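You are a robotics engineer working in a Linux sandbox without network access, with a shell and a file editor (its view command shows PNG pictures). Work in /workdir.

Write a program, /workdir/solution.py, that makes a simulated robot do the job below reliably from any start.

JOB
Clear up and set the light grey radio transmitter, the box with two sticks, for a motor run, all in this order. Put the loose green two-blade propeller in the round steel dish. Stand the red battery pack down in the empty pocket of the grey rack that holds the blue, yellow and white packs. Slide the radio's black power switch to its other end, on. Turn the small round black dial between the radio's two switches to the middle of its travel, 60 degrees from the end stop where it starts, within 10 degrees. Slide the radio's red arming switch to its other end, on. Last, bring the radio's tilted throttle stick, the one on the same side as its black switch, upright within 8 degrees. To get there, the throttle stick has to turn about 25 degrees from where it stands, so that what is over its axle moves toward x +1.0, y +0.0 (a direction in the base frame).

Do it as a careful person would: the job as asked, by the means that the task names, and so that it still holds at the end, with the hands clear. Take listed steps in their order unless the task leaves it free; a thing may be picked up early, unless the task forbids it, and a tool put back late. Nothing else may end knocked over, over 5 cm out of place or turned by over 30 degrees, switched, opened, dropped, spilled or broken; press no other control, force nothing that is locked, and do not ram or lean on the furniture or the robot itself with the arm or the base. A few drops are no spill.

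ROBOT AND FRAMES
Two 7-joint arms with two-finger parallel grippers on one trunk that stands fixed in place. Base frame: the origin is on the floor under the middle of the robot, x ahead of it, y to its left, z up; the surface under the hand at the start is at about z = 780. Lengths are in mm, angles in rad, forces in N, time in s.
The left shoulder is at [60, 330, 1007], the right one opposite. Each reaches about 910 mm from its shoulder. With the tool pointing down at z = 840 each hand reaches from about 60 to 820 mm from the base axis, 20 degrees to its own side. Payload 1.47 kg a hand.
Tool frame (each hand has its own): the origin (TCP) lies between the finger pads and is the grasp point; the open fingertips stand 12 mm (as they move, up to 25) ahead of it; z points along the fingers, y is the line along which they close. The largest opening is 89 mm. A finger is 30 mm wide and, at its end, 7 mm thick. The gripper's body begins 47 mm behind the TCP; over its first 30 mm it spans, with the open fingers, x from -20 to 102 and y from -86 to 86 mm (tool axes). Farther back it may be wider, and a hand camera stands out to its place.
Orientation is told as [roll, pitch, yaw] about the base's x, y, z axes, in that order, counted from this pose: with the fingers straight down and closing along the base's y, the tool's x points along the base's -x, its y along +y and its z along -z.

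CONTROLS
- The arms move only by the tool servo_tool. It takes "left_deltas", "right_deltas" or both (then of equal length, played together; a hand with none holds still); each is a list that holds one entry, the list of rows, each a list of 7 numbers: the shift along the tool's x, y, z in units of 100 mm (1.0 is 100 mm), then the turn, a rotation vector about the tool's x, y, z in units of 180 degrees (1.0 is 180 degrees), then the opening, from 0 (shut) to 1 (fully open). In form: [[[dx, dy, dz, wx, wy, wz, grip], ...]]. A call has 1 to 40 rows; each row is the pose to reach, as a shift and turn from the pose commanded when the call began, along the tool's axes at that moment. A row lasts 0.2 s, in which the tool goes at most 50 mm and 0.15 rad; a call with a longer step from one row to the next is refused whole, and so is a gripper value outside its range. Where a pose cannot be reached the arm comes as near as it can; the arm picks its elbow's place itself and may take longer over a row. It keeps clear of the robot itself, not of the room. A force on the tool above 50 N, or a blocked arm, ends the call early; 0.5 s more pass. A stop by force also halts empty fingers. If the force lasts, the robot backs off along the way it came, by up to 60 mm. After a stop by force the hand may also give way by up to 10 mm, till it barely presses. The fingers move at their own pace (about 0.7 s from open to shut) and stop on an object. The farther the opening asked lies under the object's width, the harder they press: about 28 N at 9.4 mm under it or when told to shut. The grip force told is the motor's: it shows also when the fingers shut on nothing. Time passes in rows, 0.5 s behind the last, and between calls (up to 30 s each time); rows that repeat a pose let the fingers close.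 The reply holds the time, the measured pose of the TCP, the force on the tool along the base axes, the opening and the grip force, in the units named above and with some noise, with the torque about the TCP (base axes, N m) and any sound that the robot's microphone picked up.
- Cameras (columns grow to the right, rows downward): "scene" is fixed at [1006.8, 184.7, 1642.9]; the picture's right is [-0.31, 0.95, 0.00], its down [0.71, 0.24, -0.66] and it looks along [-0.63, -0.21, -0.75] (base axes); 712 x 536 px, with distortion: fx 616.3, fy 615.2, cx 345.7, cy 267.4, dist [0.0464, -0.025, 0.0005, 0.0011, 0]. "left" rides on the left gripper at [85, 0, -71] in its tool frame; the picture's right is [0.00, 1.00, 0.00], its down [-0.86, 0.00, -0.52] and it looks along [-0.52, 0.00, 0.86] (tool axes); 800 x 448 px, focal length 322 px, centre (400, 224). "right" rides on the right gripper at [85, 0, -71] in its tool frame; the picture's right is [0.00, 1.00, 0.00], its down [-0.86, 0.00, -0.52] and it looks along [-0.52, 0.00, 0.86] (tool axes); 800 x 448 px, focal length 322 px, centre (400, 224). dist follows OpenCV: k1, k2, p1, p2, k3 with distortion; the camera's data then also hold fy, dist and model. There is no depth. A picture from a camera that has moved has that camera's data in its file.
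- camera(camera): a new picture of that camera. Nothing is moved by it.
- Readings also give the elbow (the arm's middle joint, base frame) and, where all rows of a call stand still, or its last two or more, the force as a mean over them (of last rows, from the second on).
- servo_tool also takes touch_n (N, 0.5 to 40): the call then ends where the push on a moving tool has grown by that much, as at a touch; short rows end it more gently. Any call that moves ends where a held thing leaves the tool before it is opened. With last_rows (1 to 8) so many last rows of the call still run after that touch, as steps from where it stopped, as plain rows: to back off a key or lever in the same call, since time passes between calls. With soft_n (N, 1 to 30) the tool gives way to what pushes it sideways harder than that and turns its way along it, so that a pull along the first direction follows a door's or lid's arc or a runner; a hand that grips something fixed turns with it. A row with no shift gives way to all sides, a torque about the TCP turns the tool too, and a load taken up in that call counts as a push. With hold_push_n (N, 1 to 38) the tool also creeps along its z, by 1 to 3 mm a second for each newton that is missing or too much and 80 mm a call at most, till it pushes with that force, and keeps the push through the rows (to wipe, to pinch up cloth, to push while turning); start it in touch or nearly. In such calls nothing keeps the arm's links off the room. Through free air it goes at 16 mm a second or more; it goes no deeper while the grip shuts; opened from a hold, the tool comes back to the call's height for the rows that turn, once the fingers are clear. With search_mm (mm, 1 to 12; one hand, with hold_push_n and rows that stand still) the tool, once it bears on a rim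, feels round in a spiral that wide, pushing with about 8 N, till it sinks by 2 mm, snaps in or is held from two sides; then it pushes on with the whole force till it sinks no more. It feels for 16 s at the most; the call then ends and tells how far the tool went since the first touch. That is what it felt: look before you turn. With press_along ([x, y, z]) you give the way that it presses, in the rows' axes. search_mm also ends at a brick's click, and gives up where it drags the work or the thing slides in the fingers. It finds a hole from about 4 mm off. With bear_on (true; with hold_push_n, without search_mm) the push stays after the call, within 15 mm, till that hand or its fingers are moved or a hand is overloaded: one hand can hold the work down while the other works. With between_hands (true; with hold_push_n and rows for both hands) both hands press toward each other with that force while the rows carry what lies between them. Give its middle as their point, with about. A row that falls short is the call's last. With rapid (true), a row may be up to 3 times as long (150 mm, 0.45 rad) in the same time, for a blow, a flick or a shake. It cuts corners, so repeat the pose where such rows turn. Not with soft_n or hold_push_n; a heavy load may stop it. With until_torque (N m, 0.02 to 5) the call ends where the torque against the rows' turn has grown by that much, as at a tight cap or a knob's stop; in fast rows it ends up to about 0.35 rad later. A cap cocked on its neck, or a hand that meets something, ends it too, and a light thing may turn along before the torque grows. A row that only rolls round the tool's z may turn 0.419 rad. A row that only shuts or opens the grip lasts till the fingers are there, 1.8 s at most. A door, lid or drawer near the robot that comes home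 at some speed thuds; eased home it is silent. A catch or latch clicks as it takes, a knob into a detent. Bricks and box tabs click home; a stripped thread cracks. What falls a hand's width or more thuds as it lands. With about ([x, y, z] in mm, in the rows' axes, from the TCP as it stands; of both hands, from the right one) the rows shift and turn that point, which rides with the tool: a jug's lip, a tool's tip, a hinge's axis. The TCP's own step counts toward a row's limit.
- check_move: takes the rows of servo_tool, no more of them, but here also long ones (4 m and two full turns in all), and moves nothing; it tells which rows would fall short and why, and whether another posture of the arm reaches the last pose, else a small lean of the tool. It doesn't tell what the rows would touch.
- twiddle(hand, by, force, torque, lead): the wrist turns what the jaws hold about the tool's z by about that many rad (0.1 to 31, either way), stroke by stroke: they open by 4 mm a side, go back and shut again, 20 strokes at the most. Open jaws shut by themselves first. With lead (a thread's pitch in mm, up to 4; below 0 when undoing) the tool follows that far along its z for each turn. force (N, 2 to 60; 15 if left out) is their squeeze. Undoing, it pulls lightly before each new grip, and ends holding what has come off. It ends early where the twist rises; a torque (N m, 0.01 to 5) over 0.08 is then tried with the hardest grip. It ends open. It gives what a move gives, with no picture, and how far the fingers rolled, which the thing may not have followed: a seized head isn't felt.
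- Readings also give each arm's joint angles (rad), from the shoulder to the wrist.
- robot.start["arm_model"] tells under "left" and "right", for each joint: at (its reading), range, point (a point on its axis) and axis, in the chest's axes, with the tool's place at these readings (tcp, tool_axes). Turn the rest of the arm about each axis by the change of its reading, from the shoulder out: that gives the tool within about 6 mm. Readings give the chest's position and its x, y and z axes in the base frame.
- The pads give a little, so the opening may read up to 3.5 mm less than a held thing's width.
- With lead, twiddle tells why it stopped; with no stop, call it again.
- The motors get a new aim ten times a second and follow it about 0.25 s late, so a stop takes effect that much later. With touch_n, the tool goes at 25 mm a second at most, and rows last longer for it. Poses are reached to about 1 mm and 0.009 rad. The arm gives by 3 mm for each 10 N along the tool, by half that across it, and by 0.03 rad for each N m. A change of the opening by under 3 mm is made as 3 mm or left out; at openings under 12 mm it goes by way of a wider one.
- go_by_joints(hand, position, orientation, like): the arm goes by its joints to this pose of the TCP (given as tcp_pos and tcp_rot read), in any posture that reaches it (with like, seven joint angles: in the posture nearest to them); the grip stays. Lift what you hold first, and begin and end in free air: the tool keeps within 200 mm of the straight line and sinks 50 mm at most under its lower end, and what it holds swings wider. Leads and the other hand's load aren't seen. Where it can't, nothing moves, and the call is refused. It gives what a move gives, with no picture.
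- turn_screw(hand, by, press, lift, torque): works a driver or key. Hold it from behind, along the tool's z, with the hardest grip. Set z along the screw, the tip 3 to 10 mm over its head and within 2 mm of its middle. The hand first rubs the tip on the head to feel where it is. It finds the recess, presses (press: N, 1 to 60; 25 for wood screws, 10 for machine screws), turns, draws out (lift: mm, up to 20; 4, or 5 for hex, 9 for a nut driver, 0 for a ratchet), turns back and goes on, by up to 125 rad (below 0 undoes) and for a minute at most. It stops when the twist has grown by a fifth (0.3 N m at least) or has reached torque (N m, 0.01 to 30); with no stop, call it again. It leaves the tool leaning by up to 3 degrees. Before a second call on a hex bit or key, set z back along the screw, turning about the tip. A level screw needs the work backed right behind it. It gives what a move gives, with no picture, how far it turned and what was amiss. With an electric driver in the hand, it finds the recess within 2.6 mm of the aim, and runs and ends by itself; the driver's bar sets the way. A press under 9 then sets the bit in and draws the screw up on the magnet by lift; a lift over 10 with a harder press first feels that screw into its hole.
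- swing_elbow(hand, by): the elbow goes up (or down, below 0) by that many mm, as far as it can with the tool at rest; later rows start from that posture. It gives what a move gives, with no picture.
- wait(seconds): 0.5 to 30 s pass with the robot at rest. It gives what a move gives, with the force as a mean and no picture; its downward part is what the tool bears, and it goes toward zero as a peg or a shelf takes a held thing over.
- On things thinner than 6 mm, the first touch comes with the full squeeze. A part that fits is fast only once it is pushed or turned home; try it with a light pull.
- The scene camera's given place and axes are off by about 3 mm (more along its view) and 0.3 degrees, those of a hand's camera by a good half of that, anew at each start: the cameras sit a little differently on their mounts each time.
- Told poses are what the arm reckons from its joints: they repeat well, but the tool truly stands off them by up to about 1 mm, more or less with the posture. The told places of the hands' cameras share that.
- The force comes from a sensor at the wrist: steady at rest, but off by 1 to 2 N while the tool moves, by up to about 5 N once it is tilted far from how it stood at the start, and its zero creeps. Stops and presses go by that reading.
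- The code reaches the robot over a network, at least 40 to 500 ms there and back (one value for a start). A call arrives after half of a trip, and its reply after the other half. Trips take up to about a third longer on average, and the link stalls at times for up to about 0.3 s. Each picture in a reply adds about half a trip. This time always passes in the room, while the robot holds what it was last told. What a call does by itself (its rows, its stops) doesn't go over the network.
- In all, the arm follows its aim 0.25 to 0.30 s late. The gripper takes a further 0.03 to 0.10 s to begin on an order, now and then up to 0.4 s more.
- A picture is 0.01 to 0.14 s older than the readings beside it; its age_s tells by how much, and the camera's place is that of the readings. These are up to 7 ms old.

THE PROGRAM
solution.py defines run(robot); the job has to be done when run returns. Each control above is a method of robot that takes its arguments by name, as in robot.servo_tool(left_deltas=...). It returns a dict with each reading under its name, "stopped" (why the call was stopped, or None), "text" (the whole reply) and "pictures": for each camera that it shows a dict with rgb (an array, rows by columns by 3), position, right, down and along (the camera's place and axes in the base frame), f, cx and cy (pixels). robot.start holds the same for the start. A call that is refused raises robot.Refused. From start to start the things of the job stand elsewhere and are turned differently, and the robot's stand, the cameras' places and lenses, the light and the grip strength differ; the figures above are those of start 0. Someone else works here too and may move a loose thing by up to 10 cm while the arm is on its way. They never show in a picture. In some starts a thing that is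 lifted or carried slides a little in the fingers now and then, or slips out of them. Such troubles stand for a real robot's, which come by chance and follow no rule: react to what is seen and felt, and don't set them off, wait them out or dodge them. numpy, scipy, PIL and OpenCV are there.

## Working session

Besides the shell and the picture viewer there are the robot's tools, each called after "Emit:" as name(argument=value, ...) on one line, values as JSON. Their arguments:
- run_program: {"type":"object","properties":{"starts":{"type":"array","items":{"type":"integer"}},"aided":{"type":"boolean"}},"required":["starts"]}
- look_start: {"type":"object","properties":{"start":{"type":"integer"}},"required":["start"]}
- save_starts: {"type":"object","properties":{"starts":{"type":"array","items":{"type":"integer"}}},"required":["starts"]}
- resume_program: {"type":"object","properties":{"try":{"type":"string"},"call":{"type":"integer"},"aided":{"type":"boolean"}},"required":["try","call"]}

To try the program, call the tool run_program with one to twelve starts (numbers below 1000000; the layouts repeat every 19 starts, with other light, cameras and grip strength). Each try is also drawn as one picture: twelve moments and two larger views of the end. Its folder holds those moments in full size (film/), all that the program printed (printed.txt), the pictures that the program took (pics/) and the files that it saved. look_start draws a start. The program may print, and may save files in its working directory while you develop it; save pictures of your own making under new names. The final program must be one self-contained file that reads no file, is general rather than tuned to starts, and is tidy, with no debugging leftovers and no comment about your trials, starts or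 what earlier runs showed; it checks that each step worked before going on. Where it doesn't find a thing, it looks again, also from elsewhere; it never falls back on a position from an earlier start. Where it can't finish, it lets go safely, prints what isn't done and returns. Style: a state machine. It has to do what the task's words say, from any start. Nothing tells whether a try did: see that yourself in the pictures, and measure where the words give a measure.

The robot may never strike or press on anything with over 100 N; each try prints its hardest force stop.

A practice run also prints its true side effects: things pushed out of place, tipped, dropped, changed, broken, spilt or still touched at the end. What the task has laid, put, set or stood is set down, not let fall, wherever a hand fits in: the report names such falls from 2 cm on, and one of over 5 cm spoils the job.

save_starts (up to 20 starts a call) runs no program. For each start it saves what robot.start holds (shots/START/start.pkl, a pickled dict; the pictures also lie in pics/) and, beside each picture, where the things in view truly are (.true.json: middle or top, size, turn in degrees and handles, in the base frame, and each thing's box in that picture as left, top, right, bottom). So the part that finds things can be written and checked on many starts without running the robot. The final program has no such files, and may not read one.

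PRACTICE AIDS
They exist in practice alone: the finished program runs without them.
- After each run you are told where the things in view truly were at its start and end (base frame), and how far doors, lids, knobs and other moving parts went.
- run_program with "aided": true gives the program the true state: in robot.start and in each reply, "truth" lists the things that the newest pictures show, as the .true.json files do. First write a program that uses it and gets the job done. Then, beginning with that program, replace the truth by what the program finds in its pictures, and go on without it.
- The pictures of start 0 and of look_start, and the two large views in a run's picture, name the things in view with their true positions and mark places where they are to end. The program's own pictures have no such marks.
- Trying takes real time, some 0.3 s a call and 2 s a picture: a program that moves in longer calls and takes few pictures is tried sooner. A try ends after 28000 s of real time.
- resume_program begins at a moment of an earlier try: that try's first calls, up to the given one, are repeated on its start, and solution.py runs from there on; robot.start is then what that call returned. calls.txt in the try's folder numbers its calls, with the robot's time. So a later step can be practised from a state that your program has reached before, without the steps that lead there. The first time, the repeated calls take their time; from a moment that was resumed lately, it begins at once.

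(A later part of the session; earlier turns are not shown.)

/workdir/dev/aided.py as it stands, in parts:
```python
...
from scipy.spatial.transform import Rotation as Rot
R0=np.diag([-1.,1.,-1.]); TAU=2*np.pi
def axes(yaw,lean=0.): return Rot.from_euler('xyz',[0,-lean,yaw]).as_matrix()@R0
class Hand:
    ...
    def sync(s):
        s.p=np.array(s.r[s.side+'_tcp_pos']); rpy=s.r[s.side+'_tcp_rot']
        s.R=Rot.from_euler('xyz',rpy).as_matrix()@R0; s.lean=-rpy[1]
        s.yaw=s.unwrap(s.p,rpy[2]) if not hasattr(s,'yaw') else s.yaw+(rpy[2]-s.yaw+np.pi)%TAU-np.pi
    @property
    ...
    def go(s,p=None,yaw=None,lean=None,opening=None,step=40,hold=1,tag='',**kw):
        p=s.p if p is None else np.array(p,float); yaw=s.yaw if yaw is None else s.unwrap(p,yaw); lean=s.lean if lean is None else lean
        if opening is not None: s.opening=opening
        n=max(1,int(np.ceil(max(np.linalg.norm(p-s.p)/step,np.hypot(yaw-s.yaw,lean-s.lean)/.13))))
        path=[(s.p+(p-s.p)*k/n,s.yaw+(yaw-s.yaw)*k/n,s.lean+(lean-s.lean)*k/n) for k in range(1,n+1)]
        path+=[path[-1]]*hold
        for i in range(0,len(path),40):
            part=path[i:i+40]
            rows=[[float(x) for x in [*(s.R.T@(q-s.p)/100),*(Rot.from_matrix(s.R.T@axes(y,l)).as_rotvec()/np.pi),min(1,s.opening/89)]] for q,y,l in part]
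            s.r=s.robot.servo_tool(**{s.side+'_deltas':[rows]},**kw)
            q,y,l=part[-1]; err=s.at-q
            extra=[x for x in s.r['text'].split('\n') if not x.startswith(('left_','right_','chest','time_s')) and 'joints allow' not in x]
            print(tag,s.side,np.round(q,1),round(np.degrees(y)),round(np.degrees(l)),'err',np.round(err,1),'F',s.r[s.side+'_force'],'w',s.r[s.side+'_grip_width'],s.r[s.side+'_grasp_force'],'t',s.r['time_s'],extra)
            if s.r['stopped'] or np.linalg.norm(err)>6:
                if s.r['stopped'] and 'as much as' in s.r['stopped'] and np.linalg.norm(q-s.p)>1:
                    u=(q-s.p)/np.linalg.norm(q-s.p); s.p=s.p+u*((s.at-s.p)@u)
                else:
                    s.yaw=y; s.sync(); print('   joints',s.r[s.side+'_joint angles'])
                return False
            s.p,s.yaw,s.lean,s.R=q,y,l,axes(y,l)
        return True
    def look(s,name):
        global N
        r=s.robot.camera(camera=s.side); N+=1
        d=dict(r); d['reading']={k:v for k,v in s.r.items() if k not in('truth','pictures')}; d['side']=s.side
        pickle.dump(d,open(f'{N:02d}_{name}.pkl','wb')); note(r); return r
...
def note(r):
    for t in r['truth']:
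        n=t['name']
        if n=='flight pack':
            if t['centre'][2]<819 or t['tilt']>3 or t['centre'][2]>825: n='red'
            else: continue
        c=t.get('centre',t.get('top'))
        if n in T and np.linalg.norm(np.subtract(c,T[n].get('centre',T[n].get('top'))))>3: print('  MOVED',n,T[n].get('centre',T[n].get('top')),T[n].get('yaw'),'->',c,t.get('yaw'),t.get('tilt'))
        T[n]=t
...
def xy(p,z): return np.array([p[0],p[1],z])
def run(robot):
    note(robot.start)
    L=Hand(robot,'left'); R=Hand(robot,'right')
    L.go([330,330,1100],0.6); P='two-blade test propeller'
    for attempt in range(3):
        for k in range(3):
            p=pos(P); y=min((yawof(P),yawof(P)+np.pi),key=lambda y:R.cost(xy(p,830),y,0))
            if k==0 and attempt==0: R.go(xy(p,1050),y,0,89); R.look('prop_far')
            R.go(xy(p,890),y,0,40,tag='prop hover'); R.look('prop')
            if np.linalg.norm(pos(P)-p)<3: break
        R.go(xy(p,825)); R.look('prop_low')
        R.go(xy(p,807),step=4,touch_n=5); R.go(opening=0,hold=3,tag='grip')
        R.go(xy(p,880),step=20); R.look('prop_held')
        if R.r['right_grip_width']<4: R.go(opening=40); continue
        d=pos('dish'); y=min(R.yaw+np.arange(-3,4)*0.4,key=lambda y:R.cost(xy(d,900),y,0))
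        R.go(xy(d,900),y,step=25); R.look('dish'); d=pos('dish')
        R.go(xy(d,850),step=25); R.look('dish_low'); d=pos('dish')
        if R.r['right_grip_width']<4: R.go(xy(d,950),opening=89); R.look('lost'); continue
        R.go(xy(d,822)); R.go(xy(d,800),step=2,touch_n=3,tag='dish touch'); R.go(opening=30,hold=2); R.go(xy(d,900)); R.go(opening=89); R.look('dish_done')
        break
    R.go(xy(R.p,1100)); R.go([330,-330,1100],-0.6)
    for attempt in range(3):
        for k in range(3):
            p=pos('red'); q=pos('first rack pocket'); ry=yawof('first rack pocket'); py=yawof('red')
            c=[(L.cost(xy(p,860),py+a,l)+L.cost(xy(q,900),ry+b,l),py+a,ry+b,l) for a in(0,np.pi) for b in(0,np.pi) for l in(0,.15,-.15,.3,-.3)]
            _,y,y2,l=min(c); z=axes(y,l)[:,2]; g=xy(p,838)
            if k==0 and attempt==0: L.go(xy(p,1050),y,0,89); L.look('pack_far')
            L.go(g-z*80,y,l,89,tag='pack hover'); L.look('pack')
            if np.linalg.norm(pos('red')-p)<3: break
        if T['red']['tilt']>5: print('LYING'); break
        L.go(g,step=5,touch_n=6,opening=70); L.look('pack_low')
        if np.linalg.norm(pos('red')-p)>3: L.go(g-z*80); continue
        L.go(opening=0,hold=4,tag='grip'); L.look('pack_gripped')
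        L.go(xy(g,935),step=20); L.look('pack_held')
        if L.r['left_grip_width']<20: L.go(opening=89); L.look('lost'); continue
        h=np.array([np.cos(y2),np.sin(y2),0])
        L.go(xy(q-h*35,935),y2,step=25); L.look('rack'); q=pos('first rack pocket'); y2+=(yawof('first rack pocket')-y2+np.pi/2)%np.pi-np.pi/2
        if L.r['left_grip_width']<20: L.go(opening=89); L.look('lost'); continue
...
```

```bash
cd /workdir; cat runs/004_start0/printed.txt | cut -c1-260
```

```text
 left [ 330.  330. 1100.] 34 0 err [-0.1  0.   0.3] F [0.3, -0.5, 0.3] w 88.7 0.1 t 1.8 []
 right [ 280. -336. 1050.] 293 0 err [ 0.1  0.4 -0.6] F [0.1, 0.1, 0.0] w 88.7 0.0 t 4.5 []
prop hover right [ 280. -336.  890.] 293 0 err [-0.4 -0.3  0.2] F [-0.1, 0.3, -0.1] w 40.0 0.1 t 6.2 []
 right [ 280. -336.  825.] 293 0 err [-0.3  0.5  0.1] F [0.1, -0.2, 0.2] w 40.0 0.1 t 7.6 []
 right [ 280. -336.  807.] 293 0 err [ 0.4 -0.2  0.2] F [0.2, 0.2, 0.1] w 40.0 0.0 t 9.5 []
grip right [ 280. -336.  807.] 293 0 err [ 0.4 -0.2  0.2] F [0.2, 0.0, 0.1] w 11.2 27.8 t 11.3 []
 right [ 280. -336.  880.] 293 0 err [-0.4 -0.1  0.4] F [0.0, -0.2, -0.2] w 11.2 27.7 t 12.9 []
  MOVED two-blade test propeller [280.0, -336.0, 786.0] -67.0 -> [280.0, -336.0, 860.0] -67.0 2
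 right [ 535. -450.  900.] 293 0 err [ 0.7 -0.2 -0.1] F [-0.2, 0.0, 0.1] w 11.2 27.6 t 16.2 []
  MOVED two-blade test propeller [280.0, -336.0, 860.0] -67.0 -> [535.0, -450.0, 880.0] -67.0 2
  MOVED hex bolt [734.0, -503.0, 790.0] 134.0 -> [742.0, -526.0, 792.0] 164.0 102
 right [ 535. -450.  850.] 293 0 err [ 0.3 -0.2  0. ] F [0.1, -0.1, 0.1] w 11.2 27.6 t 17.6 []
  MOVED two-blade test propeller [535.0, -450.0, 880.0] -67.0 -> [535.0, -450.0, 830.0] -67.0 2
  MOVED hex bolt [742.0, -526.0, 792.0] 164.0 -> [734.0, -503.0, 790.0] 134.0 22
  MOVED hex bolt [734.0, -503.0, 790.0] 134.0 -> [742.0, -526.0, 792.0] 164.0 102
 right [ 535. -450.  822.] 293 0 err [-0.5  0.1  0. ] F [0.1, 0.1, 0.0] w 11.2 28.0 t 18.7 []
dish touch right [ 535. -450.  800.] 293 0 err [ 0.6  0.4 20.3] F [0.1, 0.1, 0.6] w 11.2 27.6 t 19.8 ["stopped in row 3 (right hand): the force on the tool changed by as much as was asked; the commanded pose now lies on the row's line, as far along as the tool
 right [ 535.  -450.   820.3] 293 0 err [-0.2  0.4  0.2] F [0.1, 0.0, 0.2] w 29.6 0.0 t 21.3 []
 right [ 535. -450.  900.] 293 0 err [-0.4 -0.4  0. ] F [0.1, 0.0, -0.4] w 29.6 0.1 t 22.5 []
 right [ 535. -450.  900.] 293 0 err [-0.3 -0.5  0. ] F [-0.1, -0.1, -0.4] w 88.7 0.1 t 23.9 []
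  MOVED two-blade test propeller [535.0, -450.0, 830.0] -67.0 -> [536.0, -449.0, 800.0] -67.0 0
  MOVED hex bolt [742.0, -526.0, 792.0] 164.0 -> [734.0, -503.0, 790.0] 134.0 22
  MOVED propeller nut [739.0, -531.0, 789.0] 179.0 -> [752.0, -499.0, 789.0] 157.0 90
 right [ 535. -450. 1100.] 293 0 err [-0.1  0.1  0.4] F [-0.1, -0.2, 0.0] w 88.7 0.1 t 25.8 []
 right [ 330. -330. 1100.] 326 0 err [-0.5 -0.4  0. ] F [0.2, -0.3, 0.4] w 88.7 0.0 t 27.9 []
 left [ 445.  331. 1050.] 179 0 err [ 0.1 -0.2 -0.5] F [-0.3, 0.0, 0.2] w 88.7 0.1 t 32.7 []
pack hover left [445. 331. 918.] 179 0 err [-0.3 -0.1 -0.5] F [-0.3, 0.0, 0.3] w 88.7 0.1 t 34.4 []
 left [445. 331. 838.] 179 0 err [-0.7 -0.3 -0.3] F [0.0, 0.3, 0.3] w 70.0 0.1 t 38.5 []
grip left [445. 331. 838.] 179 0 err [-0.5  0.   0. ] F [0.0, 0.7, 0.1] w 38.1 28.0 t 40.6 []
 left [445. 331. 935.] 179 0 err [-0.5 -0.1 -0.6] F [-0.5, 0.2, -2.0] w 38.1 28.0 t 42.6 []
  MOVED red [445.0, 330.0, 816.0] 179.0 -> [445.0, 330.0, 912.0] 179.0 0
 left [491.4 323.  935. ] 29 0 err [-0.6 -0.3 -0.5] F [-0.6, 0.4, -1.6] w 38.1 27.9 t 47.7 []
  MOVED red [445.0, 330.0, 912.0] 179.0 -> [490.0, 322.0, 913.0] 29.0 0
  MOVED wire offcut [618.0, -174.0, 781.0] 35.0 -> [698.0, 282.0, 781.0] 15.0 0
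 left [522. 340. 935.] 29 0 err [-0.6 -0.1 -1. ] F [-0.6, 0.5, -1.3] w 38.1 27.7 t 49.0 []
 left [522. 340. 880.] 29 0 err [-0.9  0.2 -1. ] F [-0.3, 0.1, -1.7] w 38.1 27.8 t 50.4 []
  MOVED red [490.0, 322.0, 913.0] 29.0 -> [521.0, 339.0, 857.0] 29.0 0
insert left [522. 340. 835.] 29 0 err [ 0.4 -0.4  9. ] F [-0.2, 0.5, 0.3] w 38.1 27.9 t 54.0 ["stopped in row 14 (left hand): the force on the tool changed by as much as was asked; the commanded pose now lies on the row's line, as far along as the tool got"]
 left [522. 340. 844.] 29 0 err [-0.5 -0.8  0. ] F [-0.4, 0.4, 0.0] w 60.4 0.1 t 55.5 []
 left [522. 340. 934.] 29 0 err [-0.8 -0.1 -0.5] F [-0.3, 0.5, -0.1] w 60.4 0.0 t 56.9 []
 left [522. 340. 934.] 29 0 err [-0.8 -0.2 -0.3] F [-0.2, 0.3, -0.2] w 88.7 0.1 t 58.1 []
 left [ 522.  340. 1000.] 29 0 err [-0.1 -0.3  0.5] F [-0.1, 0.7, -0.4] w 88.7 0.1 t 59.5 []
 left [520.  10. 960.] 0 0 err [-0.7 -0.7 -0.3] F [-0.3, 0.4, 0.1] w 88.7 0.1 t 62.1 []
 left [590.  87. 900.] 0 0 err [-0.1 -0.6 -1. ] F [0.1, 0.2, 0.0] w 0.0 22.8 t 64.2 []
 left [590.  87. 865.] 0 0 err [-0.6  0.  -1.2] F [-0.3, 0.0, 0.3] w 0.0 22.5 t 65.3 []
face touch left [590.  87. 845.] 0 0 err [-0.6 -0.5  4.6] F [-0.3, 0.6, 0.5] w 0.0 22.7 t 68.0 ["stopped in row 10 (left hand): the force on the tool changed by as much as was asked; the commanded pose now lies on the row's line, as far along as the tool got"]
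  face at 824.6
 left [590.   87.  851.5] 0 0 err [-0.9 -0.7  0.3] F [-0.3, 0.5, 0.1] w 0.0 22.7 t 69.0 []
slide left [590.   71.5 851.5] 0 0 err [-0.7  0.   0.5] F [-0.4, 1.7, 0.5] w 0.0 22.5 t 71.4 ['heard: click']
 left [590.   76.  851.5] 0 0 err [-1.  -0.6  0.1] F [0.2, 0.4, 0.2] w 0.0 22.8 t 72.5 []
 left [590.  76. 900.] 0 0 err [-0.7  0.2 -0.1] F [-0.1, 0.5, -0.2] w 0.0 22.3 t 73.7 []
  MOVED radio power switch [590.0, 70.0, 828.0] None -> [590.0, 58.0, 828.0] None None
12.0
 left [580.  10. 900.] 60 0 err [-0.3 -0.4 -0.4] F [-0.7, 0.6, -0.1] w 34.0 0.0 t 76.4 []
 left [580.  10. 852.] 60 0 err [-0.6 -0.2 -0.3] F [0.1, 0.2, 0.1] w 34.0 0.0 t 79.3 []
grip left [580.  10. 852.] 60 0 err [-0.4 -0.3 -0.2] F [0.3, 0.6, 0.6] w 18.0 13.5 t 81.1 []
 left [580.  10. 852.] 30 0 err [-0.9  0.2 -0.2] F [-1.2, 1.1, 0.4] w 18.0 13.2 t 82.8 []
turn left [580.  10. 852.] 0 0 err [-1.   1.  -0.3] F [-1.8, 2.4, 0.5] w 18.0 12.7 t 84.6 ['heard: click']
 left [580.  10. 852.] 0 0 err [-0.8 -0.2 -0.4] F [-0.2, 0.4, 0.2] w 33.7 0.1 t 86.0 []
 left [580.  10. 900.] 0 0 err [-0.5  0.  -0.2] F [0.2, 0.5, 0.3] w 33.7 0.1 t 87.2 []
0.1
 left [590. -21. 900.] 0 0 err [-0.9  0.2 -0.3] F [0.2, 0.4, 0.2] w 0.0 22.6 t 88.8 []
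  MOVED wire offcut [698.0, 282.0, 781.0] 15.0 -> [618.0, -174.0, 781.0] 35.0 0
 left [590. -21. 865.] 0 0 err [-0.9  0.3 -1. ] F [-0.2, 0.5, 0.2] w 0.0 22.9 t 89.9 []
face touch left [590. -21. 845.] 0 0 err [-0.5 -0.2  4.5] F [0.2, 0.5, 1.1] w 0.0 22.8 t 92.4 ["stopped in row 10 (left hand): the force on the tool changed by as much as was asked; the commanded pose now lies on the row's line, as far along as the tool got"]
  face at 824.5
 left [590.  -21.  851.5] 0 0 err [-0.9 -0.4  0.4] F [-0.2, 0.6, 0.3] w 0.0 22.4 t 93.5 []
slide left [590.  -36.5 851.5] 0 0 err [-0.5 -0.2  0. ] F [-0.4, 0.5, 0.0] w 0.0 22.7 t 95.9 ['heard: click']
 left [590.  -32.  851.5] 0 0 err [-1.  -0.3 -0.1] F [0.2, 0.2, 0.0] w 0.0 23.1 t 96.9 []
 left [590. -32. 900.] 0 0 err [-0.7 -0.3 -0.3] F [-0.1, 0.6, 0.2] w 0.0 22.0 t 98.1 []
  MOVED arming switch [590.0, -38.0, 828.0] None -> [590.0, -50.0, 828.0] None None
12.0
 left [484.  62. 905.] 0 0 err [-0.3  0.4 -0.2] F [-0.1, 0.5, 0.2] w 0.0 22.5 t 99.9 []
 left [484.  62. 873.] 0 0 err [-0.7 -0.1  0.1] F [0.2, 0.5, 0.3] w 0.0 22.8 t 102.2 []
push left [513.5  62.  873. ] 0 0 err [-0.5 -0.3  0.6] F [-0.1, 0.5, 0.0] w 0.0 22.7 t 106.0 []
 left [504.  62. 873.] 0 0 err [-0.8 -0.3  0.5] F [-0.2, 0.8, 0.1] w 0.0 23.1 t 107.1 []
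 left [504.  62. 920.] 0 0 err [-1.1  0.1  0.5] F [-0.2, 0.1, -0.4] w 0.0 22.9 t 108.3 []
  MOVED throttle stick [521.0, 62.0, 846.0] None -> [533.0, 62.0, 849.0] None None
-1.3
 left [520.  10. 940.] 0 0 err [-1.2 -0.1  0.1] F [0.0, 0.7, -0.3] w 88.7 0.1 t 109.6 []
```

```bash
cd /workdir; grep -v 'hex bolt\|offcut\|nut' runs/004_start5/printed.txt | sed -n 1,42p | cut -c1-230; grep -h MOVED runs/004_start12/printed.txt | grep -v 'hex bolt\|offcut\|nut' | cut -c1-200; grep -h 'grip\|insert\|hover' runs/004_start12/printed.txt | cut -c1-160
```

```text
 left [ 330.  330. 1100.] 34 0 err [-0.3  0.6 -0.3] F [-0.1, -0.2, -0.1] w 88.8 0.0 t 2.0 []
 right [ 235. -286. 1050.] 296 0 err [-0.3  0.5 -0.3] F [0.2, 0.1, 0.5] w 88.8 0.1 t 4.7 []
prop hover right [ 235. -286.  890.] 296 0 err [-0.3  0.8 -0.4] F [-0.3, 0.2, 0.3] w 39.6 0.1 t 6.5 []
 right [ 235. -286.  825.] 296 0 err [-0.4  0.6 -0.1] F [-0.3, 0.0, 0.3] w 39.6 0.0 t 8.0 []
 right [ 235. -286.  807.] 296 0 err [ 0.2  0.3 -0.1] F [-0.3, 0.0, 0.1] w 39.6 0.0 t 9.9 []
grip right [ 235. -286.  807.] 296 0 err [ 0.1  0.3 -0.1] F [-0.2, 0.0, 0.1] w 11.3 24.2 t 11.8 []
 right [ 235. -286.  880.] 296 0 err [0.  0.5 0.4] F [-0.1, 0.1, -0.1] w 11.3 24.5 t 13.4 []
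  MOVED two-blade test propeller [235.0, -286.0, 786.0] 116.0 -> [235.0, -285.0, 861.0] 116.0 3
 right [ 526. -530.  900.] 296 0 err [ 0.1 -0.2 -0.1] F [-0.1, 0.0, -0.1] w 11.3 24.1 t 17.6 []
  MOVED two-blade test propeller [235.0, -285.0, 861.0] 116.0 -> [527.0, -530.0, 880.0] 116.0 3
 right [ 526. -530.  850.] 296 0 err [-0.3  0.5 -0.1] F [-0.3, 0.2, -0.1] w 11.3 23.4 t 19.0 []
  MOVED two-blade test propeller [527.0, -530.0, 880.0] 116.0 -> [526.0, -530.0, 830.0] 116.0 3
 right [ 526. -530.  822.] 296 0 err [-0.1  0.1 -0.5] F [0.1, 0.1, -0.2] w 11.3 24.0 t 20.2 []
dish touch right [ 526. -530.  800.] 296 0 err [ 0.   0.1 19.7] F [-0.1, 0.2, 0.2] w 11.3 24.1 t 21.4 ["stopped in row 3 (right hand): the force on the tool changed by as much as was asked; the commanded pose now lies on the row's
 right [ 526.  -530.   819.7] 296 0 err [0.  0.1 0. ] F [0.0, 0.1, 0.0] w 29.5 0.1 t 22.9 []
 right [ 526. -530.  900.] 296 0 err [0.  0.3 0. ] F [0.2, 0.1, -0.2] w 29.5 0.0 t 24.3 []
 right [ 526. -530.  900.] 296 0 err [0.  0.3 0. ] F [0.0, 0.1, -0.1] w 88.8 0.0 t 26.0 []
  MOVED two-blade test propeller [526.0, -530.0, 830.0] 116.0 -> [527.0, -530.0, 800.0] 116.0 0
 right [ 526. -530. 1100.] 296 0 err [-0.4  0.5  0.9] F [-0.2, -0.1, -0.2] w 88.8 0.1 t 28.1 []
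 right [ 330. -330. 1100.] 326 0 err [-0.6 -0.8  0.1] F [0.0, -0.2, 0.1] w 88.8 0.1 t 30.5 []
 left [ 399.   74. 1050.] -9 0 err [ 0.   0.  -0.4] F [0.0, -0.1, 0.1] w 88.8 0.0 t 32.8 []
pack hover left [399.  74. 918.] -9 0 err [-0.7  0.9 -0.3] F [-0.1, 0.1, -0.1] w 88.8 0.1 t 34.5 []
 left [399.  74. 838.] -9 0 err [-0.7  0.3  0.1] F [0.1, -0.1, 0.0] w 70.1 0.0 t 38.7 []
grip left [399.  74. 838.] -9 0 err [-0.8  0.4  0.1] F [-0.3, 0.1, 0.1] w 37.9 23.8 t 40.9 []
 left [399.  74. 935.] -9 0 err [-0.6  0.4 -0.7] F [0.2, 0.1, -1.8] w 37.9 23.7 t 42.9 []
  MOVED red [399.0, 74.0, 816.0] 171.0 -> [399.0, 75.0, 913.0] 171.0 0
 left [433.8 217.  935. ] 66 0 err [-22.5 -90.2  -0.2] F [-0.2, -0.3, -0.1] w 0.0 19.6 t 44.5 ['stopped in row 5 (left hand): the held thing left the tool; the commanded pose is now the measured one']
   joints [0.82, -0.18, -0.284, 2.323, -0.059, 0.993, -2.243]
  MOVED red [399.0, 75.0, 913.0] 171.0 -> [432.0, 97.0, 796.0] 52.0 90
 left [411.3 126.8 934.8] 19 0 err [-0.1  0.  -0.4] F [0.0, 0.0, 0.0] w 88.3 0.1 t 46.2 []
pack hover left [432.  97. 918.] 52 0 err [-0.4 -0.3 -0.1] F [-0.1, 0.0, -0.1] w 88.3 0.1 t 48.2 []
LYING
 left [ 432.   97. 1100.] 52 0 err [ 0.5  0.  -0.2] F [-0.1, -0.1, 0.1] w 88.3 0.1 t 50.2 []
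 left [ 330.  330. 1100.] 34 0 err [-0.3 -0.1 -1. ] F [-0.1, -0.3, 0.0] w 88.3 0.0 t 52.5 []
 right [520. -40. 960.] 360 0 err [ 0.7 -0.2  2.2] F [0.3, 0.1, 0.2] w 88.8 0.0 t 55.3 []
 right [590.  37. 900.] 360 0 err [0.8 0.  2.4] F [0.1, 0.0, 0.0] w 0.0 18.4 t 57.5 []
 right [590.  37. 865.] 360 0 err [ 1.  -0.2  2.3] F [0.1, 0.0, 0.0] w 0.0 18.1 t 58.6 []
face touch right [590.  37. 845.] 360 0 err [1.2 0.6 4.5] F [-0.1, 0.2, 0.5] w 0.0 18.4 t 61.5 ["stopped in row 11 (right hand): the force on the tool changed by as much as was asked; the commanded pose now lies on the row's line,
  face at 824.5
 right [590.   37.  851.5] 360 0 err [1.3 0.4 0.2] F [0.0, 0.2, 0.1] w 0.0 18.6 t 62.5 []
slide right [590.   21.5 851.5] 360 0 err [1.3 0.4 0.1] F [0.2, 0.2, 0.0] w 0.0 18.5 t 64.9 ['heard: click']
 right [590.   26.  851.5] 360 0 err [1.5 0.4 0.3] F [0.2, 0.0, 0.0] w 0.0 18.4 t 66.0 []
  MOVED two-blade test propeller [514.0, -323.0, 786.0] 91.0 -> [514.0, -323.0, 860.0] 91.0 2
  MOVED two-blade test propeller [514.0, -323.0, 860.0] 91.0 -> [634.0, -500.0, 880.0] 91.0 2
  MOVED two-blade test propeller [634.0, -500.0, 880.0] 91.0 -> [634.0, -500.0, 830.0] 91.0 2
  MOVED two-blade test propeller [634.0, -500.0, 830.0] 91.0 -> [635.0, -500.0, 800.0] 91.0 0
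  MOVED red [377.0, 405.0, 816.0] 148.0 -> [377.0, 405.0, 913.0] 148.0 0
  MOVED red [377.0, 405.0, 913.0] 148.0 -> [829.0, 301.0, 912.0] 159.0 0
  MOVED red [829.0, 301.0, 912.0] 159.0 -> [796.0, 313.0, 857.0] 160.0 0
  MOVED radio power switch [690.0, 20.0, 828.0] None -> [690.0, 8.0, 828.0] None None
  MOVED arming switch [690.0, -88.0, 828.0] None -> [690.0, -100.0, 828.0] None None
  MOVED throttle stick [621.0, 12.0, 846.0] None -> [635.0, 12.0, 849.0] None None
prop hover right [ 514. -323.  890.] 271 0 err [-0.8 -0.8 -0.3] F [0.2, -0.1, 0.4] w 40.3 0.0 t 7.6 []
grip right [ 514. -323.  807.] 271 0 err [-0.4  0.2 -0.4] F [0.1, -0.3, 0.6] w 11.2 28.1 t 13.7 []
pack hover left [357.  417.5 914.4] 148 -17 err [-0.1 -0.9  0.2] F [0.1, -0.2, 0.1] w 88.9 0.1 t 39.6 []
grip left [377. 405. 838.] 148 -17 err [-0.2  0.1  0.4] F [0.1, -0.1, 0.2] w 38.0 27.7 t 46.6 []
insert left [796. 314. 835.] 160 -17 err [ 1.1  0.1 10.2] F [0.2, -0.1, -0.1] w 38.0 27.8 t 61.7 ["stopped in row 15 (left hand): the force on the tool changed 
grip right [680.  -42.5 852.9] 270 -6 err [-0.4 -1.7 -0.2] F [-0.3, -0.7, 0.8] w 17.9 16.3 t 99.7 []
```

```bash
cd /workdir; python3 - <<'E'
s=open('dev/aided.py').read()
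s=s.replace("R0=np.diag","LOG=open('log.txt','w')\ndef print(*a): LOG.write(' '.join(map(str,a))+'\\n'); LOG.flush()\nR0=np.diag",1)
s=s.replace("s.p,s.yaw,s.lean,s.R=q,y,l,axes(y,l)\n","""s.p,s.yaw,s.lean,s.R=q,y,l,axes(y,l)
            s.est=(s.p+0.5*err, s.R@Rot.from_rotvec(0.3*Rot.from_matrix(s.R.T@Rot.from_euler('xyz',s.r[s.side+'_tcp_rot']).as_matrix()@R0).as_rotvec()).as_matrix())
""")
s=s.replace("*(s.R.T@(q-s.p)/100),*(Rot.from_matrix(s.R.T@axes(y,l))","*(s.est[1].T@(q-s.est[0])/100),*(Rot.from_matrix(s.est[1].T@axes(y,l))")
s=s.replace("s.p=s.p+u*((s.at-s.p)@u)","s.p=s.p+u*((s.at-s.p)@u); s.est=(s.p,s.est[1])")
s=s.replace("s.lean=-rpy[1]\n","s.lean=-rpy[1]; s.est=(s.p,s.R)\n")
s=s.replace("        n=t['name']\n","        n=t['name']\n        if n in('hex bolt','wire offcut','propeller nut'): continue\n")
s=s.replace("R.go(xy(d,822)); R.go(xy(d,800)","R.go(xy(d,830)); R.go(xy(d,810)")
s=s.replace("def run(robot):\n","def run(robot):\n    pickle.dump(dict(robot.start),open('00_start.pkl','wb'))\n")
s=s.replace("print('LYING'); break","print('LYING',T['red']); L.look('lying'); L.go(xy(p,1000),y,0,89); L.look('lying'); L.go(xy(p,900),y+1.2,0,89); L.look('lying'); L.go(xy(p,1000)); break")
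open('dev/aided.py','w').write(s)
E
cp dev/aided.py solution.py
```

```text
(no output)
```

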